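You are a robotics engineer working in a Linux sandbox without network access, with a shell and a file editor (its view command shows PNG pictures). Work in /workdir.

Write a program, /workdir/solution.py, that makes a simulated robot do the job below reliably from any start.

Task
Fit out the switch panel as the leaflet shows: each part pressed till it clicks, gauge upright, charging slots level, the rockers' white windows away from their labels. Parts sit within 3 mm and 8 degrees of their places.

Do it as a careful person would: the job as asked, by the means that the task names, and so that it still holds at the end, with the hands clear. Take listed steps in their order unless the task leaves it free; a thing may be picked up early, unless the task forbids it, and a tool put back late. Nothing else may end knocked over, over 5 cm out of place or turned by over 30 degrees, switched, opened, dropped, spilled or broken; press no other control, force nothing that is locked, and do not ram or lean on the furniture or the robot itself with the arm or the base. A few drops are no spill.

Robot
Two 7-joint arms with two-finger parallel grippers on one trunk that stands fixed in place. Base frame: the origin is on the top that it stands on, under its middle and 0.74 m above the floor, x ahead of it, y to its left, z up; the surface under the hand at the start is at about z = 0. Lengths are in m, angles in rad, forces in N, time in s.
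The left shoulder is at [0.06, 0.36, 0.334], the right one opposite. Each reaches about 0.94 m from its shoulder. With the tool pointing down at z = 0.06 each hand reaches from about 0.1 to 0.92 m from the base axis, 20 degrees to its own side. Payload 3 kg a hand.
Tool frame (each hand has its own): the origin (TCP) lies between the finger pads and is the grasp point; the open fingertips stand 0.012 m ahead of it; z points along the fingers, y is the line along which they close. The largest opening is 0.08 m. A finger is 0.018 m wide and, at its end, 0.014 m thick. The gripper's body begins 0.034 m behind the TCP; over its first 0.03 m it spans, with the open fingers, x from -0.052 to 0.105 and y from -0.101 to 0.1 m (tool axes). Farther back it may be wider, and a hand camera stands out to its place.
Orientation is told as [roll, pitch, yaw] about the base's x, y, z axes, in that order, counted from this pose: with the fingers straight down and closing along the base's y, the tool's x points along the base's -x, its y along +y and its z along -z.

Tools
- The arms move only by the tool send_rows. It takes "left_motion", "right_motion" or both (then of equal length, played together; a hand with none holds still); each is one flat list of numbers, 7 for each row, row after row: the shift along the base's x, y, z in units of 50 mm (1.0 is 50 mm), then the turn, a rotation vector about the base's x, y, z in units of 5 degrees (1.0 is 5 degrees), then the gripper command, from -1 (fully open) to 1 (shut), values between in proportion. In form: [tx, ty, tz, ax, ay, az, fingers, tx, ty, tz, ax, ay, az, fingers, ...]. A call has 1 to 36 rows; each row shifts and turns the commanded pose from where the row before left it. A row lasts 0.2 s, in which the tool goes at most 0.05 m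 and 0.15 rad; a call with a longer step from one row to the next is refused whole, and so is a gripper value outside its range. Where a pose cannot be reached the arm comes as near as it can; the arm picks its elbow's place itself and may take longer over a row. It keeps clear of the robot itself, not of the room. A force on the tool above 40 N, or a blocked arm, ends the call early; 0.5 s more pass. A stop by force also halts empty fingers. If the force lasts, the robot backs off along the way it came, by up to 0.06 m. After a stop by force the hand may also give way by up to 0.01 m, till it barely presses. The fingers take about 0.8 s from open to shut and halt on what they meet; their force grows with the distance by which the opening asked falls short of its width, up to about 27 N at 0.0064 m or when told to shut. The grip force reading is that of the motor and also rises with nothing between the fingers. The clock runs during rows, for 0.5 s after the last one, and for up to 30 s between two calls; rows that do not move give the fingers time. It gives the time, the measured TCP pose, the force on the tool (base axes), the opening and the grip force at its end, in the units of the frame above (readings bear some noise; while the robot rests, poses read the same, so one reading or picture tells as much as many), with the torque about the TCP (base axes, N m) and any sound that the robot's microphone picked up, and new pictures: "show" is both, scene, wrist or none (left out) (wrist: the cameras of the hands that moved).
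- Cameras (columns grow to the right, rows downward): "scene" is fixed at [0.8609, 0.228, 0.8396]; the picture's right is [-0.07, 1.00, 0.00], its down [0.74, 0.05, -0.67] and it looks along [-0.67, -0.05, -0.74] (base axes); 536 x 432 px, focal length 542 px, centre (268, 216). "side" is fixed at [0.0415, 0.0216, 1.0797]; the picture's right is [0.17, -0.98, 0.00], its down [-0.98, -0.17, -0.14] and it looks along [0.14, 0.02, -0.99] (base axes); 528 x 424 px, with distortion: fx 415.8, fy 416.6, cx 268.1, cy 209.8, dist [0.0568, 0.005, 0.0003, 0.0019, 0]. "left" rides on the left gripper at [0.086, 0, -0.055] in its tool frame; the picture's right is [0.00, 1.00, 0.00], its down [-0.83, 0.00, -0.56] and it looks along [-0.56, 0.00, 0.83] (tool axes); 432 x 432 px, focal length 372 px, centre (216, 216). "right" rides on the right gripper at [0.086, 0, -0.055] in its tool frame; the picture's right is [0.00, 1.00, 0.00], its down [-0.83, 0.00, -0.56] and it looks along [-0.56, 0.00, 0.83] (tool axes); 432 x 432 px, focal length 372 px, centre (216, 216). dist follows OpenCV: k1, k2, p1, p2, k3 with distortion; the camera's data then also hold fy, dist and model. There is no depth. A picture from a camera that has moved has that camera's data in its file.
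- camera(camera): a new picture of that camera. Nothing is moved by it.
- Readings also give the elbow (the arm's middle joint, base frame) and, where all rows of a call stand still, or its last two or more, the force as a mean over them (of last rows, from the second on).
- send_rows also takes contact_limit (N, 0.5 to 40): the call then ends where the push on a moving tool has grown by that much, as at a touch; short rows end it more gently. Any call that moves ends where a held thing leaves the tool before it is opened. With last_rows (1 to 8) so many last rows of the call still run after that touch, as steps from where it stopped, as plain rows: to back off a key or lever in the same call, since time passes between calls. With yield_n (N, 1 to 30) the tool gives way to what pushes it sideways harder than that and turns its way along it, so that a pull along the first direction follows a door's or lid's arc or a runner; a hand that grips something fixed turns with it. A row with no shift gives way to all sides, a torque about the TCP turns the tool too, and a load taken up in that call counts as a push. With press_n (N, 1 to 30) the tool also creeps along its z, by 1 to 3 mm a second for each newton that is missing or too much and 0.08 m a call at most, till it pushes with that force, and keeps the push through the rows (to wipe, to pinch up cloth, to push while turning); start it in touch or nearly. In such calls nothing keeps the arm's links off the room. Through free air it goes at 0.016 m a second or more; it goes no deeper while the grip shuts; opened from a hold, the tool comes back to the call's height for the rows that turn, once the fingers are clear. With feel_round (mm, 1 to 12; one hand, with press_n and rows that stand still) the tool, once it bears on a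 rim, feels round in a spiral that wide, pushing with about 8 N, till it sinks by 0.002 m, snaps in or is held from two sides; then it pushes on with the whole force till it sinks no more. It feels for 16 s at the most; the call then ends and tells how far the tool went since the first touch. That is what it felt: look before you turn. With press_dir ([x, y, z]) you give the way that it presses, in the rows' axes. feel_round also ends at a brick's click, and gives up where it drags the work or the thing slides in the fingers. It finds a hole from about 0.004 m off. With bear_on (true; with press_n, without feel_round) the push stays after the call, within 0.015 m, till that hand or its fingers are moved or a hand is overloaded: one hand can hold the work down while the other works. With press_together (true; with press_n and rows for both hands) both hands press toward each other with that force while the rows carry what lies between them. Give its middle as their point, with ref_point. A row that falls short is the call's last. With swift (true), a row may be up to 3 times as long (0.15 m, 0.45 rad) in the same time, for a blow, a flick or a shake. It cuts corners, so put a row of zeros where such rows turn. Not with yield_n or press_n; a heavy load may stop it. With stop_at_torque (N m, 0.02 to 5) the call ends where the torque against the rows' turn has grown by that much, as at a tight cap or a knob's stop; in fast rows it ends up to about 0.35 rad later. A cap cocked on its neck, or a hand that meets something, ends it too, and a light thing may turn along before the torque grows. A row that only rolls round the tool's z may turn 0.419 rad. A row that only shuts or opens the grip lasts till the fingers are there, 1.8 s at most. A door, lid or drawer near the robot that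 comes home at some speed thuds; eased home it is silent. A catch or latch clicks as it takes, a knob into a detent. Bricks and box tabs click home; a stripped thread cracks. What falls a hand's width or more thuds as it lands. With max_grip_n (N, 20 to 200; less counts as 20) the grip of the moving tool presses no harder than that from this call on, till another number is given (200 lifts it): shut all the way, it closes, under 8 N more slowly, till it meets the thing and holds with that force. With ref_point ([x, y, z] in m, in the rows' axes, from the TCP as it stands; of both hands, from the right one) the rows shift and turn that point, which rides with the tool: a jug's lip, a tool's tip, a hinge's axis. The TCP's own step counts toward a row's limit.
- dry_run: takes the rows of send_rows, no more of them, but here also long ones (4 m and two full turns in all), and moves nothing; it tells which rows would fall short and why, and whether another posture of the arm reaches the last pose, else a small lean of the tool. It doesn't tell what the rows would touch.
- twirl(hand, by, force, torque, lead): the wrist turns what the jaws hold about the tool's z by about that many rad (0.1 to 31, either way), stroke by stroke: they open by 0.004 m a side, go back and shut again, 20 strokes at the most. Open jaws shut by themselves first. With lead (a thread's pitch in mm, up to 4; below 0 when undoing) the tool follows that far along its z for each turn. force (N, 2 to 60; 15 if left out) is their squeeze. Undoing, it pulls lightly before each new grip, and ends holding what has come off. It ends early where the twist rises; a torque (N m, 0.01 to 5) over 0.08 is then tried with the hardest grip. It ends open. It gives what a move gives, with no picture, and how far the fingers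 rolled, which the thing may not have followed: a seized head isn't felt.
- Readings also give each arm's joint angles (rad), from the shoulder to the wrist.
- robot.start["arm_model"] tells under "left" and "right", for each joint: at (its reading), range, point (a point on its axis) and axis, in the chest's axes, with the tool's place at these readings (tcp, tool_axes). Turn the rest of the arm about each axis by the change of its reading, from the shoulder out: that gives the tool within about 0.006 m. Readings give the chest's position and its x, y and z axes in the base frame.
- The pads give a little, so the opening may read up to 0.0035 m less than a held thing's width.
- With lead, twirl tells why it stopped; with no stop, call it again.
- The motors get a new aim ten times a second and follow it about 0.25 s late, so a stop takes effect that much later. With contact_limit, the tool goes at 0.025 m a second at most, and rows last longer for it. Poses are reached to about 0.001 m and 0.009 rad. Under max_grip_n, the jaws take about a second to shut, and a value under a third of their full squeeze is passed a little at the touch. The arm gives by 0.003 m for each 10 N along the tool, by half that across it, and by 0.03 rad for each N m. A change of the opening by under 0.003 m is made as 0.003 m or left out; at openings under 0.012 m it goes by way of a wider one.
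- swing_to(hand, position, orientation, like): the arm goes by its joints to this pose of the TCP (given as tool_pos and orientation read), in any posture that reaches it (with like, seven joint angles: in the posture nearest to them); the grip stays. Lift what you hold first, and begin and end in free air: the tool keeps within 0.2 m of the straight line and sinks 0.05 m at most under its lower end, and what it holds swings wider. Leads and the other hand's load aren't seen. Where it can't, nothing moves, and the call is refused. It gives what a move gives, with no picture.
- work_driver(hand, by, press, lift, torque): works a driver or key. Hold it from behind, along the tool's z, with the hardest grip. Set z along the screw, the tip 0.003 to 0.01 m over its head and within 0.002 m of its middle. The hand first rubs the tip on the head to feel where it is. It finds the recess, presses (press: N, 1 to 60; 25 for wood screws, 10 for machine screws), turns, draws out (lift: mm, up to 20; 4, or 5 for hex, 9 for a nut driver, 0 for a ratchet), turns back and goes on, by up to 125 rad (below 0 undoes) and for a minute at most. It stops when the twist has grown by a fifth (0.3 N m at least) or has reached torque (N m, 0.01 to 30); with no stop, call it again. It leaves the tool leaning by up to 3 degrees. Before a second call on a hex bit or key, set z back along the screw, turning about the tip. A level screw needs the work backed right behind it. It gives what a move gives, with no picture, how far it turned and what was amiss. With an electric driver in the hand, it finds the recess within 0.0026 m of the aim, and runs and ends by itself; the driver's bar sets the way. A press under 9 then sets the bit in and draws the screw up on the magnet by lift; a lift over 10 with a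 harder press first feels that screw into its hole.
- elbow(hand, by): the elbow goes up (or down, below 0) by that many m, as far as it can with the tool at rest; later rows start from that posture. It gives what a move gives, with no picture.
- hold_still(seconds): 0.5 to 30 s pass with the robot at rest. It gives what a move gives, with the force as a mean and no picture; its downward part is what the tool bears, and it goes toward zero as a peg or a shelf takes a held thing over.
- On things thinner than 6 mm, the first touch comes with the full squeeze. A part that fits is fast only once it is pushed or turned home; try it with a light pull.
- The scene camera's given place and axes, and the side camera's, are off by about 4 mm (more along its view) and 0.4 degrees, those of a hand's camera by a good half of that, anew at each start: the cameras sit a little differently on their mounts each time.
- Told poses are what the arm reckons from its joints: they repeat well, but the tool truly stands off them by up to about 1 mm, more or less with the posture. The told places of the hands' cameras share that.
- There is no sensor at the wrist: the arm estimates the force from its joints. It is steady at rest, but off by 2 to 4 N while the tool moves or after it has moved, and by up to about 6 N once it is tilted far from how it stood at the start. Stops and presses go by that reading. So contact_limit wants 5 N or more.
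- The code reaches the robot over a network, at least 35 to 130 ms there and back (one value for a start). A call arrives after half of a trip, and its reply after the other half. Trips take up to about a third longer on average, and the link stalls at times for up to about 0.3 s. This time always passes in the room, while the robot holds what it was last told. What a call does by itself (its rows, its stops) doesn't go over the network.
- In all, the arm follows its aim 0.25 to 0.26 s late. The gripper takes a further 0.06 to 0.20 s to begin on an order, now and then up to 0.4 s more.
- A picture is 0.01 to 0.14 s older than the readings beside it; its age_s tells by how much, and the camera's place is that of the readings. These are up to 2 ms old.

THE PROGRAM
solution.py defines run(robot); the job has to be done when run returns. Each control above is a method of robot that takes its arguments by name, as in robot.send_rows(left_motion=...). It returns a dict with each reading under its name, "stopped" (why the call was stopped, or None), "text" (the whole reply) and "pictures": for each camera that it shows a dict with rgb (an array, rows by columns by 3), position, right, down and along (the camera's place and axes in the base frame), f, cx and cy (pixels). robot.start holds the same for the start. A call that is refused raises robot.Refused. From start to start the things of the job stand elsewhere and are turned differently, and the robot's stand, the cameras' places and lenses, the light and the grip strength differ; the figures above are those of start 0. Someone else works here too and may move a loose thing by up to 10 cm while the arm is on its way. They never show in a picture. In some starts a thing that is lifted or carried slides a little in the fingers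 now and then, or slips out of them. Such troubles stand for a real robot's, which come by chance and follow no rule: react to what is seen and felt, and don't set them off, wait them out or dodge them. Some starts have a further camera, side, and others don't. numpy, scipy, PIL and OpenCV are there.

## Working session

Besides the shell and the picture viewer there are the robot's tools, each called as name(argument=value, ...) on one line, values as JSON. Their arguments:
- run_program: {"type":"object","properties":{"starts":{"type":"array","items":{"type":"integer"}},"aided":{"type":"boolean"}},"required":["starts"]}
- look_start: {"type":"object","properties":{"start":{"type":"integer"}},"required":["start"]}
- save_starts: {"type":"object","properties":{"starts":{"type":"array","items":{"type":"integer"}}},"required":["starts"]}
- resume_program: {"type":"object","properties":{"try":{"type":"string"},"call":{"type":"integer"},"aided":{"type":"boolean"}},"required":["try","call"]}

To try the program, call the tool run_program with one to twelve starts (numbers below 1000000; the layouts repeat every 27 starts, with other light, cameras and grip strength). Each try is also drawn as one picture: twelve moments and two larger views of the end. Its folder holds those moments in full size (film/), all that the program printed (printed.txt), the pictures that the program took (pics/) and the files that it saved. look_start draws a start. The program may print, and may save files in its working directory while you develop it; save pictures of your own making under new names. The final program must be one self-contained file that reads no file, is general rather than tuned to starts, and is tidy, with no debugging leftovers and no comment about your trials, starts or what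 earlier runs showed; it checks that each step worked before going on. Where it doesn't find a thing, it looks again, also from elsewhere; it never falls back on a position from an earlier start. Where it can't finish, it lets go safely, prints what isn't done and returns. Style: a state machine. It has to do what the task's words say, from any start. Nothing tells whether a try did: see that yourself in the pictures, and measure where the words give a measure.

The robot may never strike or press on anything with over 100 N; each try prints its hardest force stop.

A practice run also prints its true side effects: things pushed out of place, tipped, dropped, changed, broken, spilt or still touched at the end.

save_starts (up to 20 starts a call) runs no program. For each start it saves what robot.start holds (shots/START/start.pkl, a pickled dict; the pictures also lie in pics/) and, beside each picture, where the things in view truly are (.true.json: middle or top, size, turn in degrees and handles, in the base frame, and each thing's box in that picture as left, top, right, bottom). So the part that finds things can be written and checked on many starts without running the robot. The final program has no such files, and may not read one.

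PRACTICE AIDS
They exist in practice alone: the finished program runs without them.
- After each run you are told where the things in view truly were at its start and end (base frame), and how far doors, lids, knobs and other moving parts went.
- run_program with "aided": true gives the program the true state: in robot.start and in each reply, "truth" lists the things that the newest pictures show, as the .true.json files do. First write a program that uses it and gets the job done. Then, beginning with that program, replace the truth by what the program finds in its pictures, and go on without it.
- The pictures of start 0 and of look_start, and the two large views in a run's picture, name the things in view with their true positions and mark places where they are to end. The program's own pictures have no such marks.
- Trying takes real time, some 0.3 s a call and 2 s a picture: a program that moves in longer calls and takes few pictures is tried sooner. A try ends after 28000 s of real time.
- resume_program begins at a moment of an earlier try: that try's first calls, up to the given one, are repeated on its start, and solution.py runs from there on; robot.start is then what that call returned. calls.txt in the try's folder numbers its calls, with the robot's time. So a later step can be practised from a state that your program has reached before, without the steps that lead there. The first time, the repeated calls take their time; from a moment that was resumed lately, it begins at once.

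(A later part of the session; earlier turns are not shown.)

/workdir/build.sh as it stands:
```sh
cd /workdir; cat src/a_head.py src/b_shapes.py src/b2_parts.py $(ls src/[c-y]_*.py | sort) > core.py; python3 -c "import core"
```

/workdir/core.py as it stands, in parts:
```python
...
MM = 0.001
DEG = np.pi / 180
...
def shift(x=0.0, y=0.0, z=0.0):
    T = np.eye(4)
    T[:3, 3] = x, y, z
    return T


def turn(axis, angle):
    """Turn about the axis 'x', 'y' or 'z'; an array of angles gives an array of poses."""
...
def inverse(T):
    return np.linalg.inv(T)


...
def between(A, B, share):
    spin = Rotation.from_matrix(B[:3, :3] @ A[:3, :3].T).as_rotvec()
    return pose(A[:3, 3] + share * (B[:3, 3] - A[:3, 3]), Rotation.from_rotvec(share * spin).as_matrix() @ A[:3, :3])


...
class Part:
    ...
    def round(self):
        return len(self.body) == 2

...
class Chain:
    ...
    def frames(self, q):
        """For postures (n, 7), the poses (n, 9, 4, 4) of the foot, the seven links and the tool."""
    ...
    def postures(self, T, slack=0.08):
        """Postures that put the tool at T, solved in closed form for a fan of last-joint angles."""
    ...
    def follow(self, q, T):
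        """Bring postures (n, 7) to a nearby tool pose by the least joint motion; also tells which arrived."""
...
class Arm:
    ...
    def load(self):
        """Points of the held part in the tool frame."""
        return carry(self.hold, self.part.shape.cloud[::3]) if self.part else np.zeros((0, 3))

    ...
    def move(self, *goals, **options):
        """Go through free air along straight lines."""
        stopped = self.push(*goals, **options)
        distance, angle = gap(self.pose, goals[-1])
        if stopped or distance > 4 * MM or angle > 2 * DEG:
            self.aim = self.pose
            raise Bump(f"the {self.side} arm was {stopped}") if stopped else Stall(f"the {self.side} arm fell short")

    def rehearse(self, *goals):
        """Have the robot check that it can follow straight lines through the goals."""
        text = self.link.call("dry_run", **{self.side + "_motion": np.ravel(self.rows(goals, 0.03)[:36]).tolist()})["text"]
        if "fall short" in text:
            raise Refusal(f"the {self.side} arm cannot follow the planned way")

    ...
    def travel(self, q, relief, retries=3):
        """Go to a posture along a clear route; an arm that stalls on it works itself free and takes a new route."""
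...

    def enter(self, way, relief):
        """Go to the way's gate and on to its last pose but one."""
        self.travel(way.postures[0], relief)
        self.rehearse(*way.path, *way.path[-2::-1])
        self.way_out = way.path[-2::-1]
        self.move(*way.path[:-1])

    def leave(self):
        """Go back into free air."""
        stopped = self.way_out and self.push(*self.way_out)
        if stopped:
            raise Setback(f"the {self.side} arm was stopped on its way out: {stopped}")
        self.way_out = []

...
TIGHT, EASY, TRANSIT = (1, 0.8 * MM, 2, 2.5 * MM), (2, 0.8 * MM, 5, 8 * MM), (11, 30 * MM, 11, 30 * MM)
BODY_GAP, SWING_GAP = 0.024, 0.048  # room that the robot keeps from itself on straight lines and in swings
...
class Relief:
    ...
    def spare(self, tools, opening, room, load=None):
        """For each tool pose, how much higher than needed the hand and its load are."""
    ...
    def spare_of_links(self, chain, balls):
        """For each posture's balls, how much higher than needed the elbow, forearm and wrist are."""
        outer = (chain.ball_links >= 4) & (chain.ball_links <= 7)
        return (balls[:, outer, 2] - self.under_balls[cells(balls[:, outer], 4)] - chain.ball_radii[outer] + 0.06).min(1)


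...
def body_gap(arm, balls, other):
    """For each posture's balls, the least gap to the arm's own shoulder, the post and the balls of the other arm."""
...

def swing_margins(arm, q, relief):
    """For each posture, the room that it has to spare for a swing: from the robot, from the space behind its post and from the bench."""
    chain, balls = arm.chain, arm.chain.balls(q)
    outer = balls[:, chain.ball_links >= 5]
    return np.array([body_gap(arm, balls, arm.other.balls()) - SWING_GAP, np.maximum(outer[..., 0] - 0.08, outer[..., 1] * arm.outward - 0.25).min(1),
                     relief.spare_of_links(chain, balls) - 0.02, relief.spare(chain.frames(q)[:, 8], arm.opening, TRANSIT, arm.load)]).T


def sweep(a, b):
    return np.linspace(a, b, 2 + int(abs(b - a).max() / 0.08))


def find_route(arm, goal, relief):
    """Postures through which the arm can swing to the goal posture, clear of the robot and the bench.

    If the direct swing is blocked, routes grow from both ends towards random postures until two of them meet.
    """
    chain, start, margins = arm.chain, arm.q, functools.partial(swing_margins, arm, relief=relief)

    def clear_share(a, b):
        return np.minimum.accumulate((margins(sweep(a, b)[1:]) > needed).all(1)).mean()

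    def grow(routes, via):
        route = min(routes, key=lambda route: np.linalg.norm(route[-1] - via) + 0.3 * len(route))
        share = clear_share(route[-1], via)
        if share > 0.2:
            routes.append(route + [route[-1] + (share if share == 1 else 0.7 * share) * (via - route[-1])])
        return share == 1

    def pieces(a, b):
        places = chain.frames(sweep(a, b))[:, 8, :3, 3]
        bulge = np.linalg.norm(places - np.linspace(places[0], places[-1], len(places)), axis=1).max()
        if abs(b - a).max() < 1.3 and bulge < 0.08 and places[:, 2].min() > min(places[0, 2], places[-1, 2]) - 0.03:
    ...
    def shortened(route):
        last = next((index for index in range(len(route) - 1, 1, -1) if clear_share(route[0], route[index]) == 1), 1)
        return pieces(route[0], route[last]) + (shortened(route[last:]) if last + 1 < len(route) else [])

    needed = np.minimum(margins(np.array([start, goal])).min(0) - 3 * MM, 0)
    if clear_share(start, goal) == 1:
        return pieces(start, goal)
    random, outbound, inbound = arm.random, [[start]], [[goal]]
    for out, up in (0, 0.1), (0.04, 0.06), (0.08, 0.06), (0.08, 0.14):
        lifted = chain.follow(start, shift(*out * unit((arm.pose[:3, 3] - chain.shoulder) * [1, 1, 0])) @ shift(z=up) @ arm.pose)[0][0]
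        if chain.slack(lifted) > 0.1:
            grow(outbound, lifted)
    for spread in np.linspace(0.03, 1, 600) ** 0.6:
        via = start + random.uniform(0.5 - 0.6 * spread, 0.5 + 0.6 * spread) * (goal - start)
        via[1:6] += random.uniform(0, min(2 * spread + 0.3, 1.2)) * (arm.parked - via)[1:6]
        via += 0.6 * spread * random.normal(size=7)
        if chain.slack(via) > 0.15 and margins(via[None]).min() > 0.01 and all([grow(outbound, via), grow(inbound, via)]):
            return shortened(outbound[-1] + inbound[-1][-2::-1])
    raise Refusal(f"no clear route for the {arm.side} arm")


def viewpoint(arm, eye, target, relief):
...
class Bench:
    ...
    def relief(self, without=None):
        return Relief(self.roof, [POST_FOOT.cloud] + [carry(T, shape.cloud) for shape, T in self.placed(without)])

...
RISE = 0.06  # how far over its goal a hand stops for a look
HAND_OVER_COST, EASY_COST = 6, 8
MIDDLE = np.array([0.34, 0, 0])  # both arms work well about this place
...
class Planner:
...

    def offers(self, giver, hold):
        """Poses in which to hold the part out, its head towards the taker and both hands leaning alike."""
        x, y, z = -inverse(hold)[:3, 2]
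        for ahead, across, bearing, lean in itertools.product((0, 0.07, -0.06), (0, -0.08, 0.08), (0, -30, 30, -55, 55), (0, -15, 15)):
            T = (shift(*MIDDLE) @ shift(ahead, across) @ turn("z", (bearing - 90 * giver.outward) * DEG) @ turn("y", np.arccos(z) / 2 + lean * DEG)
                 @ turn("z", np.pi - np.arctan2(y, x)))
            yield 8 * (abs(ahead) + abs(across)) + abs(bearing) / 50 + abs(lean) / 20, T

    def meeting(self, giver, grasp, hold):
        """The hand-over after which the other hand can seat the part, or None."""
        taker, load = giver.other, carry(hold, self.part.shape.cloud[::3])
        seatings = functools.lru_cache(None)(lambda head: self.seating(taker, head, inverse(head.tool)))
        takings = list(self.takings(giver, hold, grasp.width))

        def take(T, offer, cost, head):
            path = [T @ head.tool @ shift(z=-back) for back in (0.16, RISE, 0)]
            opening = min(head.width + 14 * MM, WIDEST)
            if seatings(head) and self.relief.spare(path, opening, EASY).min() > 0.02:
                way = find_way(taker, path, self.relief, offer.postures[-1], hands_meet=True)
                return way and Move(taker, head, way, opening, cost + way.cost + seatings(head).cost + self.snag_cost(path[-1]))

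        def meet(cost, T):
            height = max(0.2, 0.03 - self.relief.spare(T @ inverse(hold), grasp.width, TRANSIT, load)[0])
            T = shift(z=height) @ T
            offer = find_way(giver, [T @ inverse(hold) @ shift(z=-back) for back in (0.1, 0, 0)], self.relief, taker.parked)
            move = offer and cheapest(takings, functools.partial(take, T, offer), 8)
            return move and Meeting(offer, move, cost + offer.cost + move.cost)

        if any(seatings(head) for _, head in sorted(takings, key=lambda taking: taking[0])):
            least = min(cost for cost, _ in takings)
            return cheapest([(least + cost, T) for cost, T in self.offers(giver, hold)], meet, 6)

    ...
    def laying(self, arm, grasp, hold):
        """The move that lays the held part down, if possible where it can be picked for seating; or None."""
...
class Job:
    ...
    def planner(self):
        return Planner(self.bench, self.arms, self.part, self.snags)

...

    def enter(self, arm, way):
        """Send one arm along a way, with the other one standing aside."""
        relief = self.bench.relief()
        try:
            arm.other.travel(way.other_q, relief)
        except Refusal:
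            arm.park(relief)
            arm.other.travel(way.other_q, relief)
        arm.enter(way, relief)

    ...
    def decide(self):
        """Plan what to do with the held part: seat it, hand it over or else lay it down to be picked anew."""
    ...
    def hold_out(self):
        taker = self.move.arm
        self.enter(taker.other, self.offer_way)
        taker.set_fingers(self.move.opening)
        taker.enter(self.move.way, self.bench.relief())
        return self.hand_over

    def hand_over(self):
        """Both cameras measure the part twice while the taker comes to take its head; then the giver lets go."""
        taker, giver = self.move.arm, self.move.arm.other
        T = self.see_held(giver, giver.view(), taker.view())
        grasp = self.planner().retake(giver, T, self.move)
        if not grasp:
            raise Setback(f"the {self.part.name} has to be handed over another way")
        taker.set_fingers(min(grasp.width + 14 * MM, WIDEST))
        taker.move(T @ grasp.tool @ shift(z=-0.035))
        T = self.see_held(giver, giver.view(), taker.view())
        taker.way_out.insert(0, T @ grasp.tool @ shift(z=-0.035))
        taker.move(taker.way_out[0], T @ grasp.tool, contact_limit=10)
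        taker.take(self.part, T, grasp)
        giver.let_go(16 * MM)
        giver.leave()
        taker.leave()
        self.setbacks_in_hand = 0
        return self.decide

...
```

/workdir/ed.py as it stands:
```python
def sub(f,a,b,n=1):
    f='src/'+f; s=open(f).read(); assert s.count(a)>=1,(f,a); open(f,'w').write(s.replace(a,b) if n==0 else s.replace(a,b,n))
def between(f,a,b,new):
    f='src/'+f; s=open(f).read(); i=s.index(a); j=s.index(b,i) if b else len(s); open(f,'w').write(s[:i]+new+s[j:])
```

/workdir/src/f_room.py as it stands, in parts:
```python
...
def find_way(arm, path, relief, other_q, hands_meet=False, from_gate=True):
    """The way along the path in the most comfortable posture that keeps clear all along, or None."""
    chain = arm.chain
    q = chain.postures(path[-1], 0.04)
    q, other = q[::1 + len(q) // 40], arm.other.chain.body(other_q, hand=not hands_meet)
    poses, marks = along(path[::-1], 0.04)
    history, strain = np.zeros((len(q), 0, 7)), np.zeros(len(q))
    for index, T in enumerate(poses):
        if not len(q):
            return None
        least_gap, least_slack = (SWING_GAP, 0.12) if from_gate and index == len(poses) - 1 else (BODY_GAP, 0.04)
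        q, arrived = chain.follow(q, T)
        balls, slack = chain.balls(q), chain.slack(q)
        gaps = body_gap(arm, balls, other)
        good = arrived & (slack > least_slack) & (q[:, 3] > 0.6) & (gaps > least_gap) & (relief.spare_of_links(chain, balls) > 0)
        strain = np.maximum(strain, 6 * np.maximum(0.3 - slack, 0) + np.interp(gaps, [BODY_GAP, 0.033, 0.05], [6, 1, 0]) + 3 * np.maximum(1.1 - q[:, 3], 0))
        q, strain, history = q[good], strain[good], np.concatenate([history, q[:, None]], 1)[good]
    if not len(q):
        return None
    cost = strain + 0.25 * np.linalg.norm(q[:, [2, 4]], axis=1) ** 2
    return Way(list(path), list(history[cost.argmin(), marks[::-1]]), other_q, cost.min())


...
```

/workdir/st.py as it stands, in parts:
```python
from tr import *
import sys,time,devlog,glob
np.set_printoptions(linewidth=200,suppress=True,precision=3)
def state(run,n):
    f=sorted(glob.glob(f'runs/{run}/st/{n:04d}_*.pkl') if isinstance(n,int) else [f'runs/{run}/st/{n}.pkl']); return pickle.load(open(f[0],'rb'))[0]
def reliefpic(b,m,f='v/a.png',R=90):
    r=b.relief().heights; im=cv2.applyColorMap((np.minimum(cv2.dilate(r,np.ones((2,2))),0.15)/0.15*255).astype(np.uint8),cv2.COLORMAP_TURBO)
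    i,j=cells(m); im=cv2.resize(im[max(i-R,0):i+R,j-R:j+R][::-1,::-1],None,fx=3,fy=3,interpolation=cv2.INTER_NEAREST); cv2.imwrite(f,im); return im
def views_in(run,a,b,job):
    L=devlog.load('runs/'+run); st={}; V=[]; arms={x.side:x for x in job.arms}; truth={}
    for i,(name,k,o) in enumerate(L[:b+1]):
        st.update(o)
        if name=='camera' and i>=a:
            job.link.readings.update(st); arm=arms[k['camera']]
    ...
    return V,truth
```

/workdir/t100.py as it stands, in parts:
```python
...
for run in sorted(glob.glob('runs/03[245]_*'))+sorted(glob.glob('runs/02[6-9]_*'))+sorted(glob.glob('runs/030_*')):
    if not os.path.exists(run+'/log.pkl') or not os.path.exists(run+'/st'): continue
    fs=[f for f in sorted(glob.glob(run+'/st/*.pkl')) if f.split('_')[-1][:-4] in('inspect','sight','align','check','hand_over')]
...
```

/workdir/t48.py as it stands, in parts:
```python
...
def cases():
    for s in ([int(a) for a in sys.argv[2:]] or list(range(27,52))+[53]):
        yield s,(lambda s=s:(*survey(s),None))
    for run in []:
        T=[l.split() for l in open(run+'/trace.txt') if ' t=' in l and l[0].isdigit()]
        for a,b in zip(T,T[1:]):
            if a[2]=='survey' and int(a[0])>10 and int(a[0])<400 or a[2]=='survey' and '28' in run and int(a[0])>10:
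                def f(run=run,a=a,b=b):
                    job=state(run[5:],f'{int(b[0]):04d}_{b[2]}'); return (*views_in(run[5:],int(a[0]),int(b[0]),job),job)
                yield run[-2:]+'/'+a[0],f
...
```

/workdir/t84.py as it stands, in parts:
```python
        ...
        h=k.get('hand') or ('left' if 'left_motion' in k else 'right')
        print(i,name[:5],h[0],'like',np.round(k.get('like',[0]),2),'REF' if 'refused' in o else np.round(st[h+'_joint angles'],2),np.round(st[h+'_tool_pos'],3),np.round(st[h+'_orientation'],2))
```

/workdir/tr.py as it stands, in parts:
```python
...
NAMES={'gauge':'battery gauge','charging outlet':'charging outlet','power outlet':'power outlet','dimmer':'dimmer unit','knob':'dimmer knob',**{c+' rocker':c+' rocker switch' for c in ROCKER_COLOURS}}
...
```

```bash
cd /workdir && export OPENBLAS_NUM_THREADS=1 && cat > t104.py <<'E'
from st import *
import os,re
for run in sorted(glob.glob('runs/*')):
    if not os.path.exists(run+'/trace.txt') or 'slipped' not in open(run+'/trace.txt').read() or not os.path.exists(run+'/log.pkl'): continue
    lines=open(run+'/trace.txt').read().split('\n'); L=devlog.load(run); n0=int(lines[0].split()[0])
    for i,l in enumerate(lines):
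        if 'slipped' in l:
            name,side=re.search(r'the (.*) slipped out of the (\w+)',l).groups(); n=int(lines[i+1].split()[0])-n0
            prev=[x for x in lines[:i] if ' t=' in x]; tp=[x for x in prev if ' pick ' in x or 'hand_over' in x]
            o=L[n][2]; a=next(L[k][2] for k in range(n-1,-1,-1) if side+'_tool_pos' in L[k][2])
            land=next((t for k in range(n+1,len(L)) for t in L[k][2].get('truth') or [] if t['name']==NAMES[name]),None)
            print(run[5:],name[:6],prev[-1].split()[2],L[n][0],'t since grasp state',tp and round(o['clock']-float(tp[-1].split()[1][2:].split('/')[0])),np.round(a[side+'_tool_pos'],2),np.round(o[side+'_tool_pos'],2),land and (land['centre'],land['tilt'],round(np.linalg.norm(np.subtract(land['centre'],o[side+'_tool_pos'])[:2]),2)))
E
python3 t104.py; grep -c . /dev/null; ls runs | wc -l; grep -l slipped runs/031*/printed.txt
```

```text
016_start28 blue r carry_to_seat swing_to t since grasp state 23 [0.46 0.05 0.29] [ 0.23 -0.12  0.16] ([0.347, -0.288, 0.012], 84, np.float64(0.2))
016_start31 chargi carry_to_seat swing_to t since grasp state 8 [ 0.18 -0.03  0.13] [ 0.18 -0.02  0.14] ([0.179, -0.054, 0.017], 82, np.float64(0.04))
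016_start31 dimmer hand_over send_rows t since grasp state 10 [0.41 0.01 0.21] [0.41 0.07 0.27] ([0.464, 0.171, 0.016], 76, np.float64(0.11))
016_start38 gauge pick send_rows t since grasp state 8 [ 0.23 -0.14  0.04] [ 0.23 -0.14  0.12] ([0.227, -0.123, 0.02], 0, np.float64(0.02))
016_start38 power  hand_over send_rows t since grasp state 11 [ 0.41 -0.01  0.3 ] [ 0.41 -0.13  0.41] ([0.399, -0.098, 0.021], 0, np.float64(0.03))
019_start34 gauge pick send_rows t since grasp state 11 [ 0.13 -0.21  0.03] [ 0.14 -0.2   0.1 ] ([0.119, -0.198, 0.02], 0, np.float64(0.02))
019_start34 red ro hold_out swing_to t since grasp state 16 [0.41 0.02 0.26] [ 0.42 -0.02  0.29] ([0.45, 0.307, 0.012], 84, np.float64(0.32))
019_start34 green  pick send_rows t since grasp state 11 [0.33 0.17 0.02] [0.33 0.17 0.11] ([0.411, 0.183, 0.012], 84, np.float64(0.08))
019_start34 blue r carry_to_seat swing_to t since grasp state 28 [ 0.28 -0.04  0.23] [ 0.23 -0.06  0.18] ([0.122, -0.064, 0.072], 180, np.float64(0.11))
019_start34 blue r hold_out send_rows t since grasp state 16 [ 0.41 -0.11  0.32] [ 0.41 -0.02  0.26] ([0.377, 0.084, 0.012], 84, np.float64(0.11))
019_start36 chargi carry_to_seat swing_to t since grasp state 12 [ 0.45 -0.35  0.18] [ 0.46 -0.27  0.22] ([0.491, -0.262, 0.017], 82, np.float64(0.03))
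019_start36 green  pick send_rows t since grasp state 11 [0.4  0.08 0.02] [0.4  0.08 0.12] ([0.4, 0.061, 0.012], 84, np.float64(0.02))
019_start36 green  hold_out send_rows t since grasp state 16 [ 0.41 -0.07  0.31] [ 0.41 -0.02  0.23] ([0.39, -0.107, 0.012], 84, np.float64(0.09))
019_start38 green  hand_over send_rows t since grasp state 13 [0.41 0.01 0.3 ] [0.41 0.14 0.4 ] ([0.49, 0.369, 0.012], 84, np.float64(0.24))
022_start29 red ro pick send_rows t since grasp state 8 [0.38 0.07 0.02] [0.38 0.07 0.1 ] ([0.385, 0.09, 0.012], 84, np.float64(0.02))
022_start29 yellow hold_out swing_to t since grasp state 10 [0.24 0.17 0.11] [0.3  0.14 0.17] ([0.258, 0.176, 0.012], 84, np.float64(0.06))
022_start37 gauge pick send_rows t since grasp state 8 [ 0.23 -0.4   0.04] [ 0.25 -0.32  0.11] ([0.261, -0.355, 0.02], 0, np.float64(0.03))
022_start37 dimmer pick send_rows t since grasp state 8 [ 0.4  -0.37  0.02] [ 0.4  -0.37  0.1 ] ([0.385, -0.421, 0.016], 76, np.float64(0.05))
022_start37 dimmer hold_out swing_to t since grasp state 10 [0.38 0.11 0.11] [0.4  0.07 0.22] ([0.411, 0.148, 0.016], 76, np.float64(0.08))
028_start31 blue r pick send_rows t since grasp state 8 [ 0.36 -0.07  0.02] [ 0.36 -0.07  0.09] ([0.353, -0.059, 0.012], 84, np.float64(0.01))
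028_start31 yellow pick send_rows t since grasp state 8 [0.42 0.27 0.03] [0.42 0.27 0.12] ([0.375, 0.208, 0.021], 82, np.float64(0.08))
028_start35 knob pick send_rows t since grasp state 8 [0.38 0.01 0.02] [0.38 0.01 0.09] ([0.381, 0.007, 0.013], 90, np.float64(0.0))
028_start43 power  lay_down send_rows t since grasp state 27 [0.38 0.14 0.11] [0.29 0.2  0.08] ([0.338, 0.189, 0.021], 180, np.float64(0.04))
028_start43 green  hold_out swing_to t since grasp state 13 [0.41 0.06 0.28] [ 0.43 -0.04  0.32] ([0.397, 0.12, 0.012], 84, np.float64(0.16))
028_start44 dimmer pick send_rows t since grasp state 9 [ 0.15 -0.18  0.02] [ 0.22 -0.11  0.12] ([0.388, -0.114, 0.022], 0, np.float64(0.16))
028_start44 red ro hold_out swing_to t since grasp state 23 [0.29 0.33 0.13] [0.32 0.3  0.17] ([0.314, 0.328, 0.012], 84, np.float64(0.03))
028_start44 green  pick send_rows t since grasp state 9 [0.1  0.22 0.03] [0.17 0.16 0.12] ([0.153, 0.142, 0.012], 84, np.float64(0.02))
028_start44 blue r pick send_rows t since grasp state 8 [ 0.36 -0.15  0.02] [ 0.36 -0.15  0.11] ([0.372, -0.134, 0.012], 84, np.float64(0.02))
029_start35 knob hold_out swing_to t since grasp state 13 [ 0.34 -0.07  0.12] [ 0.42 -0.03  0.31] ([-0.082, -0.243, 0.013], 88, np.float64(0.54))
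032_start104 red ro lay_down swing_to t since grasp state 15 [ 0.13 -0.02  0.12] [ 0.16 -0.05  0.12] ([0.141, -0.028, 0.012], 84, np.float64(0.03))
032_start104 red ro pick send_rows t since grasp state 10 [ 0.14 -0.03  0.02] [ 0.14 -0.03  0.1 ] ([0.137, -0.041, 0.012], 84, np.float64(0.01))
032_start62 power  carry_to_seat swing_to t since grasp state 20 [ 0.41 -0.13  0.38] [ 0.4  -0.09  0.35] ([0.344, -0.002, 0.015], 82, np.float64(0.1))
032_start62 power  pick send_rows t since grasp state 11 [ 0.33 -0.12  0.02] [ 0.33 -0.12  0.11] ([0.268, -0.056, 0.015], 82, np.float64(0.09))
032_start62 dimmer hold_out swing_to t since grasp state 12 [ 0.31 -0.1   0.11] [ 0.34 -0.08  0.16] ([0.305, -0.01, 0.016], 76, np.float64(0.07))
032_start62 dimmer hold_out swing_to t since grasp state 12 [ 0.3  -0.03  0.14] [ 0.23 -0.08  0.23] ([0.286, -0.234, 0.018], 140, np.float64(0.16))
032_start62 dimmer hold_out swing_to t since grasp state 13 [ 0.29 -0.11  0.25] [ 0.29 -0.08  0.27] ([0.46, -0.158, 0.016], 76, np.float64(0.19))
032_start77 gauge carry_to_seat swing_to t since grasp state 11 [ 0.18 -0.13  0.13] [ 0.23 -0.11  0.14] ([0.253, -0.104, 0.02], 0, np.float64(0.02))
032_start77 gauge pick send_rows t since grasp state 8 [ 0.25 -0.1   0.04] [ 0.25 -0.1   0.13] ([0.257, -0.102, 0.02], 0, np.float64(0.0))
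032_start77 power  pick send_rows t since grasp state 10 [ 0.34 -0.15  0.02] [ 0.34 -0.15  0.14] ([0.52, -0.218, 0.015], 82, np.float64(0.19))
032_start77 green  pick send_rows t since grasp state 10 [0.41 0.23 0.02] [0.41 0.23 0.1 ] ([0.411, 0.23, 0.012], 84, np.float64(0.0))
035_start55 yellow hold_out swing_to t since grasp state 12 [0.36 0.16 0.2 ] [0.39 0.12 0.23] ([0.48, 0.179, 0.021], 82, np.float64(0.11))
035_start59 power  hold_out swing_to t since grasp state 25 [ 0.43 -0.08  0.43] [0.43 0.03 0.44] ([0.39, -0.041, 0.021], 180, np.float64(0.08))
0
95
runs/031_start76/printed.txt
runs/031_start78/printed.txt
```

```bash
cd /workdir && export OPENBLAS_NUM_THREADS=1 && cat > t105.py <<'E'
"""heights at which parts are carried, by state"""
from st import *
import collections
H=collections.defaultdict(list)
for run in sorted(sum([glob.glob('runs/'+a+'*') for a in sys.argv[1:]],[])):
    T=[l.split() for l in open(run+'/trace.txt') if ' t=' in l and l[0].isdigit()]; L=devlog.load(run); st=dict(L[0][2])
    for a,b in zip(T,T[1:]):
        for n in range(int(a[0])+1,int(b[0])+1):
            name,k,o=L[n]; old=dict(st); st.update(o)
            for s in 'left','right':
                if name in('swing_to','send_rows') and old[s+'_finger_force']>20 and old[s+'_width']>0.01:
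                    p,q=np.array(old[s+'_tool_pos']),np.array(st[s+'_tool_pos'])
                    if np.linalg.norm(p-q)>0.02 or name=='swing_to' and k['hand']==s: H[a[2],name].append((max(p[2],q[2]),st['clock']-old['clock'],np.linalg.norm(p-q)))
for k,v in H.items():
    v=np.array(v); print(k,len(v),f'{v[:,1].sum():.0f}s {v[:,2].sum():.1f}m',np.percentile(v[:,0],[10,50,75,90,100]).round(2))
v=np.vstack(list(H.values())); print('share of the way over 0.2, 0.25, 0.3:',[round(v[v[:,0]>h,2].sum()/v[:,2].sum(),2) for h in(0.2,0.25,0.3)],'way',v[:,2].sum())
E
python3 t105.py 035 034; cat src/c_arm.py
```

```text
('pick', 'send_rows') 141 254s 15.8m [0.11 0.12 0.14 0.16 0.29]
('carry_to_seat', 'swing_to') 209 441s 31.4m [0.15 0.27 0.33 0.38 0.54]
('carry_to_seat', 'send_rows') 96 131s 4.0m [0.16 0.16 0.16 0.17 0.29]
('sight', 'send_rows') 28 57s 0.6m [0.13 0.13 0.13 0.13 0.13]
('lower', 'send_rows') 81 433s 2.3m [0.1  0.1  0.1  0.1  0.11]
('lay_down', 'swing_to') 126 349s 20.0m [0.12 0.18 0.26 0.34 0.48]
('lay_down', 'send_rows') 97 113s 3.5m [0.08 0.1  0.12 0.12 0.15]
('hold_out', 'swing_to') 159 352s 23.0m [0.2  0.28 0.33 0.43 1.02]
('hold_out', 'send_rows') 62 111s 6.2m [0.26 0.27 0.32 0.34 0.37]
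('hand_over', 'send_rows') 59 136s 9.5m [0.31 0.32 0.37 0.39 0.43]
('recover', 'send_rows') 7 13s 0.4m [0.16 0.16 0.3  0.34 0.35]
share of the way over 0.2, 0.25, 0.3: [np.float64(0.65), np.float64(0.56), np.float64(0.41)] way 116.52901216841317
# ================================================================================== kinematics

# The arm stretched straight up, from its shoulder: each joint's axis and a point on it.
JOINT_AXES = "zyzyzyz"
ELBOW, WRIST, TCP = np.array([[0.0825, 0, 0.316], [0, 0, 0.700], [-0.088, 0, 0.907]])
JOINT_POINTS = np.array([[0, 0, 0], [0, 0, 0], [0, 0, 0], ELBOW, WRIST, WRIST, TCP])
# The right arm's links in that posture as capsules: link, both ends, radius. The left arm is its mirror image.
LINK_CAPSULES = [
    (1, (0, 0, -0.19), (0, -0.03, -0.05), 0.065), (1, (0, -0.07, 0), (0, 0, 0), 0.065),
    (2, (0, 0.07, 0), (0, 0, 0), 0.065), (2, (0, 0.03, 0.06), (0, 0, 0.19), 0.065),
    (3, (0, 0, 0.19), (0.06, 0.04, 0.29), 0.062), (3, (0.0825, 0.055, 0.316), ELBOW, 0.06),
    (4, (0.0825, -0.055, 0.316), ELBOW, 0.06), (4, (0.06, -0.04, 0.34), (0, 0, 0.42), 0.062),
    (5, (0, 0, 0.42), (0, 0.01, 0.50), 0.062), (5, (0, 0.06, 0.53), (0, 0.09, 0.64), 0.04),
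    (5, (0, 0.075, 0.70), WRIST, 0.055), (6, WRIST, (-0.088, 0, 0.70), 0.05),
    (6, (-0.088, 0, 0.685), (-0.088, 0, 0.75), 0.048), (7, (-0.088, 0, 0.77), (-0.088, 0, 0.79), 0.048)]
# The hand as capsules in the tool frame, for coarse checks.
HAND_CAPSULES = [
    ((0, -0.075, -0.068), (0, 0.075, -0.068), 0.042), ((-0.034, 0, -0.057), (-0.034, 0, -0.057), 0.036),
    ((0.03, 0, -0.10), (0.087, 0, -0.058), 0.03), ((0, -0.045, -0.008), (0, 0.045, -0.008), 0.024)]


def capsule_balls(a, b, radius):
    a, b = np.array(a, float), np.array(b, float)
    count = 1 + int(np.ceil(np.linalg.norm(b - a) / (0.8 * radius)))
    return [(*(a + share * (b - a)), radius) for share in np.linspace(0, 1, count)]


# The post between the arms as balls, less the gap that the robot keeps from itself, and its low parts as a shape.
POST = np.array([(0, 0, 0.02, 0.03), *capsule_balls((0, 0, 0.1), (-0.1, 0, 0.65), 0.015)])
POST_FOOT = Shape(Solid(None, [(0, 55), (35, 55)]), Solid(None, [(0, 90, 26), (105, 90, 26)], (-23, 0)))
ROBOT_FEET = [((0.05, 0.36), 0.125), ((0.05, -0.36), 0.125), ((-0.02, 0), 0.095)]  # where the robot hides the bench
BENCH_BACK = 0.03  # the robot stands at the bench's back edge, with only the aisle behind this line


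class Chain:
    """One arm's kinematics and shape. Joint angles q are in the robot's own signs."""

    def __init__(self, model, chest):
        self.shoulder = carry(chest, np.array(model["point"][0]))
        self.limits = np.array(model["range"])
        self.signs = np.array([np.sign(model["axis"][0][2]) if axis == "z" else 1.0 for axis in JOINT_AXES])
        balls = [(link, *ball) for link, *capsule in LINK_CAPSULES for ball in capsule_balls(*capsule)]
        balls += [(8, *ball) for capsule in HAND_CAPSULES for ball in capsule_balls(*capsule)]
        balls = np.array(balls)
        self.ball_links, self.ball_centres, self.ball_radii = balls[:, 0].astype(int), balls[:, 1:4] * [1, self.signs[0], 1], balls[:, 4]
        self.foot = np.array([(self.shoulder[0] - 0.01, self.shoulder[1], z, radius) for z, radius in [(0, 0.085), (0.06, 0.08), (0.12, 0.065)]]
                             + [(*self.shoulder[:2], z, 0.058) for z in (0.17, 0.22, 0.28, 0.33)])

    def frames(self, q):
        """For postures (n, 7), the poses (n, 9, 4, 4) of the foot, the seven links and the tool."""
        angles = np.atleast_2d(q) * self.signs
        frames = np.empty((len(angles), 9, 4, 4))
        frames[:, 0], frames[:, 1:8:2], frames[:, 2:8:2], frames[:, 8] = shift(*self.shoulder), turn("z", angles[:, ::2]), turn("y", angles[:, 1::2]), shift(*TCP)
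        frames[:, 1:8, :3, 3] = JOINT_POINTS - (frames[:, 1:8, :3, :3] @ JOINT_POINTS[..., None])[..., 0]
        for link in range(1, 9):
            frames[:, link] = frames[:, link - 1] @ frames[:, link]
        return frames

    def tool(self, q):
        return self.frames(q)[0, 8]

    def balls(self, q):
        frames = self.frames(q)
        return np.concatenate([carry(frames[:, link], self.ball_centres[self.ball_links == link]) for link in range(1, 9)], 1)

    def body(self, q, hand=True):
        """The whole arm in one posture, as rows of centre and radius."""
        return np.vstack([self.foot, np.column_stack([self.balls(q)[0], self.ball_radii])[(self.ball_links < 8) | hand]])

    def slack(self, q):
        """How far the nearest joint is from its limit."""
        return np.minimum(q - self.limits[:, 0], self.limits[:, 1] - q).min(-1)

    def postures(self, T, slack=0.08):
        """Postures that put the tool at T, solved in closed form for a fan of last-joint angles."""
        a7 = np.tile(np.linspace(*self.limits[6], 72) * self.signs[6], 2)
        R6 = (T @ turn("z", -a7))[:, :3, :3]
        reach = T[:3, 3] - R6 @ (TCP - WRIST) - self.shoulder
        upper, fore = ELBOW, WRIST - ELBOW
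        cosine = ((reach ** 2).sum(1) - upper @ upper - fore @ fore) / (2 * np.linalg.norm(upper) * np.linalg.norm(fore))
        a4 = np.arctan2(upper[0], upper[2]) - np.arctan2(fore[0], fore[2]) + np.arccos(np.clip(cosine, -1, 1))
        in4 = turn("y", -a4)[:, :3, :3] @ upper + fore
        in6 = np.einsum("nji,nj->ni", R6, reach)
        ratio = in4[:, 2] / np.hypot(in6[:, 0], in6[:, 2])
        a6 = np.repeat([1, -1], len(a7) // 2) * np.arccos(np.clip(ratio, -1, 1)) - np.arctan2(in6[:, 0], in6[:, 2])
        in5 = np.einsum("nij,nj->ni", turn("y", a6)[:, :3, :3], in6)
        a5 = np.arctan2(0, in4[:, 0]) - np.arctan2(in5[:, 1], in5[:, 0])
        R3 = R6 @ (turn("y", -a6) @ turn("z", -a5) @ turn("y", -a4))[:, :3, :3]
        a1, a2, a3 = np.arctan2(R3[:, 1, 2], R3[:, 0, 2]), np.arccos(np.clip(R3[:, 2, 2], -1, 1)), np.arctan2(R3[:, 2, 1], -R3[:, 2, 0])
        solved = (abs(cosine) < 1) & (abs(ratio) < 1)
        angles = np.vstack([np.column_stack([a1, a2, a3, a4, a5, a6, a7])[solved],
                            np.column_stack([a1 + np.pi, -a2, a3 + np.pi, a4, a5, a6, a7])[solved]])
        middle = self.limits.mean(1)
        q = middle + wrap(angles * self.signs - middle)
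        return q[self.slack(q) > slack]

    def follow(self, q, T):
        """Bring postures (n, 7) to a nearby tool pose by the least joint motion; also tells which arrived."""
        q = np.array(np.atleast_2d(q))
        axes = np.array([np.eye(3)["xyz".index(axis)] for axis in JOINT_AXES]) * self.signs[:, None]
        for _ in range(8):
            frames = self.frames(q)
            links, tool = frames[:, 1:8], frames[:, 8]
            rest = T[:3, :3] @ tool[:, :3, :3].transpose(0, 2, 1)
            spin = (rest[:, [2, 0, 1], [1, 2, 0]] - rest[:, [1, 2, 0], [2, 0, 1]]) / 2
            error = np.hstack([T[:3, 3] - tool[:, :3, 3], 0.3 * spin])
            size = np.linalg.norm(error, axis=1)
            if size.max() < 2e-4:
                break
            along = np.einsum("nkij,kj->nki", links[..., :3, :3], axes)
            lever = tool[:, None, :3, 3] - np.einsum("nkij,kj->nki", links[..., :3, :3], JOINT_POINTS) - links[..., :3, 3]
            J = np.concatenate([np.cross(along, lever), 0.3 * along], 2)
            error *= np.minimum(1, 0.045 / (size + 1e-9))[:, None]
            q += (J @ np.linalg.solve(J.transpose(0, 2, 1) @ J + 1e-5 * np.eye(6), error[..., None]))[..., 0]
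        return q, size < 5e-4
```

```bash
cd /workdir && export OPENBLAS_NUM_THREADS=1 && cp -r src src_bak_037 && python3 - <<'E'
from ed import *
sub('f_room.py','''def swing_margins(arm, q, relief):
    """For each posture, the room that it has to spare for a swing: from the robot, from the space behind its post and from the bench."""
    chain, balls = arm.chain, arm.chain.balls(q)
    outer = balls[:, chain.ball_links >= 5]
    return np.array([body_gap(arm, balls, arm.other.balls()) - SWING_GAP, np.maximum(outer[..., 0] - 0.08, outer[..., 1] * arm.outward - 0.25).min(1),
                     relief.spare_of_links(chain, balls) - 0.02, relief.spare(chain.frames(q)[:, 8], arm.opening, TRANSIT, arm.load)]).T
''','''def swing_margins(arm, q, relief, ceiling=np.inf):
    """For each posture, the room that it has to spare for a swing: from the robot, the space behind its post, the bench and a ceiling."""
    chain, balls, tools = arm.chain, arm.chain.balls(q), arm.chain.frames(q)[:, 8]
    outer = balls[:, chain.ball_links >= 5]
    return np.array([body_gap(arm, balls, arm.other.balls()) - SWING_GAP, np.maximum(outer[..., 0] - 0.08, outer[..., 1] * arm.outward - 0.25).min(1),
                     relief.spare_of_links(chain, balls) - 0.02, relief.spare(tools, arm.opening, TRANSIT, arm.load), ceiling - tools[:, 2, 3]]).T
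''')
sub('f_room.py','''    If the direct swing is blocked, routes grow from both ends towards random postures until two of them meet.
    """
    chain, start, margins = arm.chain, arm.q, functools.partial(swing_margins, arm, relief=relief)

''','''    If the direct swing is blocked, routes grow from both ends towards random postures until two of them meet.
    A part is carried low, under a ceiling that rises only as the search goes on.
    """
    chain, start = arm.chain, arm.q
    ceiling = chain.frames([start, goal])[:, 8, 2, 3].max() + 0.04 if arm.part else np.inf

    def margins(q):
        return swing_margins(arm, q, relief, ceiling)

''')
sub('f_room.py','''    for out, up in (0, 0.1), (0.04, 0.06), (0.08, 0.06), (0.08, 0.14):''','''    for out, up in (0, 0.1), (0.04, 0.06), (0.08, 0.02), (0.08, 0.06), (0.08, 0.14):''')
sub('f_room.py','''    for spread in np.linspace(0.03, 1, 600) ** 0.6:''','''    for spread in np.linspace(0.03, 1, 800) ** 0.6:''')
sub('f_room.py','''        via += 0.6 * spread * random.normal(size=7)
''','''        via += 0.6 * spread * random.normal(size=7)
        ceiling += 1.5 * MM * spread
        tool = chain.tool(via)
        if tool[2, 3] > ceiling - 0.02:
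            via = chain.follow(via, shift(z=ceiling - 0.02 - tool[2, 3]) @ tool)[0][0]
''')
between('j_plan.py','    def offers(self','    def meeting(self','''    def offers(self, giver, hold, width, load):
        """Poses in which to hold the part out, low over the bench, its head towards the taker and both hands leaning alike."""
        x, y, z = -inverse(hold)[:3, 2]
        for ahead, across, bearing, lean in itertools.product((0, 0.07, -0.06), (0, -0.08, 0.08), (0, -30, 30, -55, 55), (0, -15, 15)):
            T = (shift(*MIDDLE) @ shift(ahead, across) @ turn("z", (bearing - 90 * giver.outward) * DEG) @ turn("y", np.arccos(z) / 2 + lean * DEG)
                 @ turn("z", np.pi - np.arctan2(y, x)))
            lowest = max(LOWEST_OFFER, 0.02 - self.relief.spare(T @ inverse(hold), width, TRANSIT, load)[0])
            for height in lowest, lowest + 0.07:
                yield 8 * (abs(ahead) + abs(across)) + abs(bearing) / 50 + abs(lean) / 20 + 25 * (height - LOWEST_OFFER), shift(z=height) @ T

''')
sub('j_plan.py','''            height = max(0.2, 0.03 - self.relief.spare(T @ inverse(hold), grasp.width, TRANSIT, load)[0])
            T = shift(z=height) @ T
''','')
sub('j_plan.py','self.offers(giver, hold)], meet, 6)','self.offers(giver, hold, grasp.width, load)], meet, 8)')
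sub('j_plan.py','''HAND_OVER_COST, EASY_COST''','''LOWEST_OFFER = 0.12  # the least height for a hand-over
HAND_OVER_COST, EASY_COST''')
between('e_motion.py','    def enter(self','    def leave(self','''    def enter(self, way, relief, corner=0):
        """Go to the way's gate, or to a later corner, and on to its last pose but one."""
        self.travel(way.postures[corner], relief)
        self.rehearse(*way.path[corner:], *way.path[-2::-1])
        self.way_out = way.path[-2::-1]
        self.move(*way.path[corner:-1])

''')
sub('k_job.py','def enter(self, arm, way):','def enter(self, arm, way, corner=0):')
sub('k_job.py','        arm.enter(way, relief)','        arm.enter(way, relief, corner)')
sub('k_job.py','self.enter(taker.other, self.offer_way)','self.enter(taker.other, self.offer_way, corner=1)')
sub('k_job.py','''        giver.leave()
        taker.leave()
''','''        giver.leave()
        taker.way_out.pop()
        taker.leave()
''')
E
sh build.sh; cat > t106.py <<'E'
"""replan the carrying moves of recorded states: heights and times"""
from st import *
import core
rows=[]
for run in sys.argv[1:]:
    for f in sorted(glob.glob(f'runs/{run}/st/*_decide.pkl')):
        job=pickle.load(open(f,'rb'))[0]
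        for a in job.arms: a.random=np.random.default_rng(0)
        old=job.move; t0=time.time(); s=job.decide().__name__; t1=time.time(); arm=job.holder
        if s=='lay_down': job.move=job.planner().laying(arm,arm.grasp,arm.hold)
        way=job.offer_way if s=='hold_out' else job.move.way; goal=way.postures[s=='hold_out']
        job.link.readings[arm.other.side+'_joint angles']=way.other_q; t2=time.time()
        try:
            r=[arm.q]+find_route(arm,goal,job.bench.relief()); P=arm.chain.frames(np.vstack([sweep(a,b) for a,b in zip(r,r[1:])]))[:,8,:3,3]
            print(run[-2:],f[-15:-11],s,f'cost {job.move.cost:.1f} z {P[0,2]:.2f}->{P[-1,2]:.2f} max {P[:,2].max():.2f} swings {len(r)-1} len {np.linalg.norm(np.diff(P,axis=0),axis=1).sum():.2f} plan {t1-t0:.0f}s route {time.time()-t2:.0f}s',flush=True)
        except Refusal: print(run,f,'no route')
E
(python3 t106.py 035_start55 > o1.txt 2>&1 &); python3 t106.py 035_start57; sleep 10; cat o1.txt
```

```text
57 0077 lay_down cost 1.1 z 0.13->0.12 max 0.17 swings 3 len 0.68 plan 0s route 0s
57 0109 carry_to_seat cost 0.0 z 0.13->0.16 max 0.16 swings 2 len 0.18 plan 0s route 0s
57 0144 carry_to_seat cost 1.0 z 0.14->0.16 max 0.18 swings 3 len 0.25 plan 0s route 0s
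57 0185 lay_down cost 13.0 z 0.12->0.12 max 0.15 swings 2 len 0.31 plan 0s route 0s
57 0209 hold_out cost 2.9 z 0.11->0.13 max 0.13 swings 4 len 0.10 plan 3s route 0s
57 0231 carry_to_seat cost 1.0 z 0.30->0.16 max 0.37 swings 4 len 0.71 plan 0s route 1s
57 0274 hold_out cost 5.8 z 0.18->0.12 max 0.60 swings 5 len 2.02 plan 0s route 2s
57 0301 carry_to_seat cost 0.8 z 0.35->0.16 max 0.37 swings 3 len 0.58 plan 0s route 0s
57 0346 carry_to_seat cost 2.1 z 0.17->0.16 max 0.21 swings 2 len 0.29 plan 1s route 0s
57 0378 lay_down cost 22.8 z 0.12->0.11 max 0.16 swings 3 len 0.46 plan 0s route 0s
57 0403 hold_out cost 8.1 z 0.11->0.16 max 0.20 swings 4 len 0.34 plan 0s route 0s
57 0416 hold_out cost 8.1 z 0.25->0.14 max 0.25 swings 1 len 0.16 plan 0s route 0s
57 0436 carry_to_seat cost 5.0 z 0.31->0.16 max 0.36 swings 4 len 0.77 plan 0s route 0s
57 0478 lay_down cost 23.1 z 0.11->0.11 max 0.11 swings 1 len 0.09 plan 0s route 0s
57 0507 hold_out cost 5.5 z 0.11->0.12 max 0.14 swings 3 len 0.15 plan 1s route 0s
57 0527 carry_to_seat cost 2.1 z 0.31->0.16 max 0.34 swings 2 len 0.50 plan 0s route 0s
57 0570 hold_out cost 2.2 z 0.16->0.12 max 0.20 swings 3 len 0.39 plan 1s route 0s
57 0596 carry_to_seat cost 0.0 z 0.31->0.16 max 0.35 swings 2 len 0.55 plan 0s route 0s
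57 0638 lay_down cost 19.4 z 0.11->0.11 max 0.11 swings 1 len 0.22 plan 0s route 0s
57 0661 hold_out cost 3.4 z 0.11->0.12 max 0.12 swings 1 len 0.10 plan 1s route 0s
57 0680 carry_to_seat cost 0.0 z 0.31->0.16 max 0.34 swings 2 len 0.53 plan 0s route 0s
55 0082 carry_to_seat cost 0.0 z 0.17->0.16 max 0.18 swings 2 len 0.32 plan 0s route 0s
55 0133 carry_to_seat cost 0.0 z 0.15->0.16 max 0.16 swings 1 len 0.10 plan 0s route 0s
55 0170 lay_down cost 13.0 z 0.16->0.12 max 0.20 swings 2 len 0.56 plan 0s route 0s
55 0195 hold_out cost 3.1 z 0.11->0.15 max 0.20 swings 3 len 0.30 plan 2s route 0s
55 0215 carry_to_seat cost 0.0 z 0.37->0.16 max 0.37 swings 4 len 0.33 plan 0s route 0s
55 0265 lay_down cost 16.9 z 0.13->0.12 max 0.14 swings 2 len 0.37 plan 0s route 0s
55 0293 hold_out cost 4.6 z 0.11->0.16 max 0.20 swings 2 len 0.26 plan 0s route 0s
55 0312 carry_to_seat cost 0.0 z 0.36->0.15 max 0.36 swings 1 len 0.34 plan 0s route 0s
55 0344 carry_to_seat cost 0.0 z 0.11->0.16 max 0.16 swings 1 len 0.21 plan 0s route 0s
55 0385 hold_out cost 2.9 z 0.11->0.20 max 0.20 swings 4 len 0.23 plan 1s route 0s
55 0407 carry_to_seat cost 0.0 z 0.38->0.17 max 0.38 swings 2 len 0.41 plan 0s route 0s
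55 0442 lay_down cost 14.1 z 0.20->0.11 max 0.24 swings 4 len 0.35 plan 0s route 0s
55 0473 hold_out cost 2.6 z 0.11->0.16 max 0.20 swings 4 len 0.33 plan 1s route 0s
55 0493 carry_to_seat cost 0.5 z 0.38->0.16 max 0.38 swings 2 len 0.39 plan 0s route 0s
55 0533 hold_out cost 1.7 z 0.11->0.16 max 0.16 swings 2 len 0.27 plan 1s route 0s
55 0552 carry_to_seat cost 0.5 z 0.37->0.16 max 0.40 swings 4 len 0.53 plan 0s route 0s
55 0592 hold_out cost 13.4 z 0.12->0.15 max 0.23 swings 3 len 0.45 plan 1s route 0s
55 0694 lay_down cost 12.7 z 0.20->0.13 max 0.23 swings 4 len 0.32 plan 0s route 0s
55 0724 hold_out cost 1.9 z 0.12->0.16 max 0.20 swings 4 len 0.19 plan 1s route 0s
55 0744 carry_to_seat cost 0.0 z 0.33->0.16 max 0.33 swings 1 len 0.34 plan 0s route 0s
```

```bash
cd /workdir && export OPENBLAS_NUM_THREADS=1 && python3 - <<'E'
from ed import *
sub('f_room.py','''    cost = strain + 0.25 * np.linalg.norm(q[:, [2, 4]], axis=1) ** 2
''','''    carrying = np.linalg.norm((q - arm.q)[:, :6], axis=1) if arm.part else 0
    cost = strain + 0.25 * np.linalg.norm(q[:, [2, 4]], axis=1) ** 2 + 0.6 * carrying
''')
sub('f_room.py','''    """The way along the path in the most comfortable posture that keeps clear all along, or None."""''','''    """The way along the path in the most comfortable posture that keeps clear all along, or None. A loaded arm likes a near one."""''')
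E
sh build.sh; sed -i "s/route {time.time()-t2:.0f}s',flush=True)/route {time.time()-t2:.0f}s',*([np.round(arm.q,1),np.round(goal,1)] if P[:,2].max()>max(P[0,2],P[-1,2])+0.1 else []),flush=True)/" t106.py; (python3 t106.py 035_start56 035_start54 034_start64 > o1.txt 2>&1 &); python3 t106.py 035_start57 035_start60 034_start67 > o2.txt; sleep 20; cat o1.txt o2.txt | wc -l; cat o1.txt o2.txt | grep -E "\[|no route|Error|plan [0-9][0-9]"
```

```text
124
64 0363 hold_out cost 5.9 z 0.11->0.13 max 0.24 swings 3 len 0.86 plan 0s route 1s [-0.1 -0.1  0.   2.9  0.8  0.4  1. ] [-0.9  0.9  1.4  2.5  2.6 -0.2 -0.7]
57 0274 hold_out cost 5.8 z 0.18->0.12 max 0.60 swings 5 len 2.02 plan 0s route 2s [ 0.4  0.6 -2.   2.8  1.3  1.3  0.6] [ 1.   0.3 -0.5  2.7  2.1  1.3  0.2]
```

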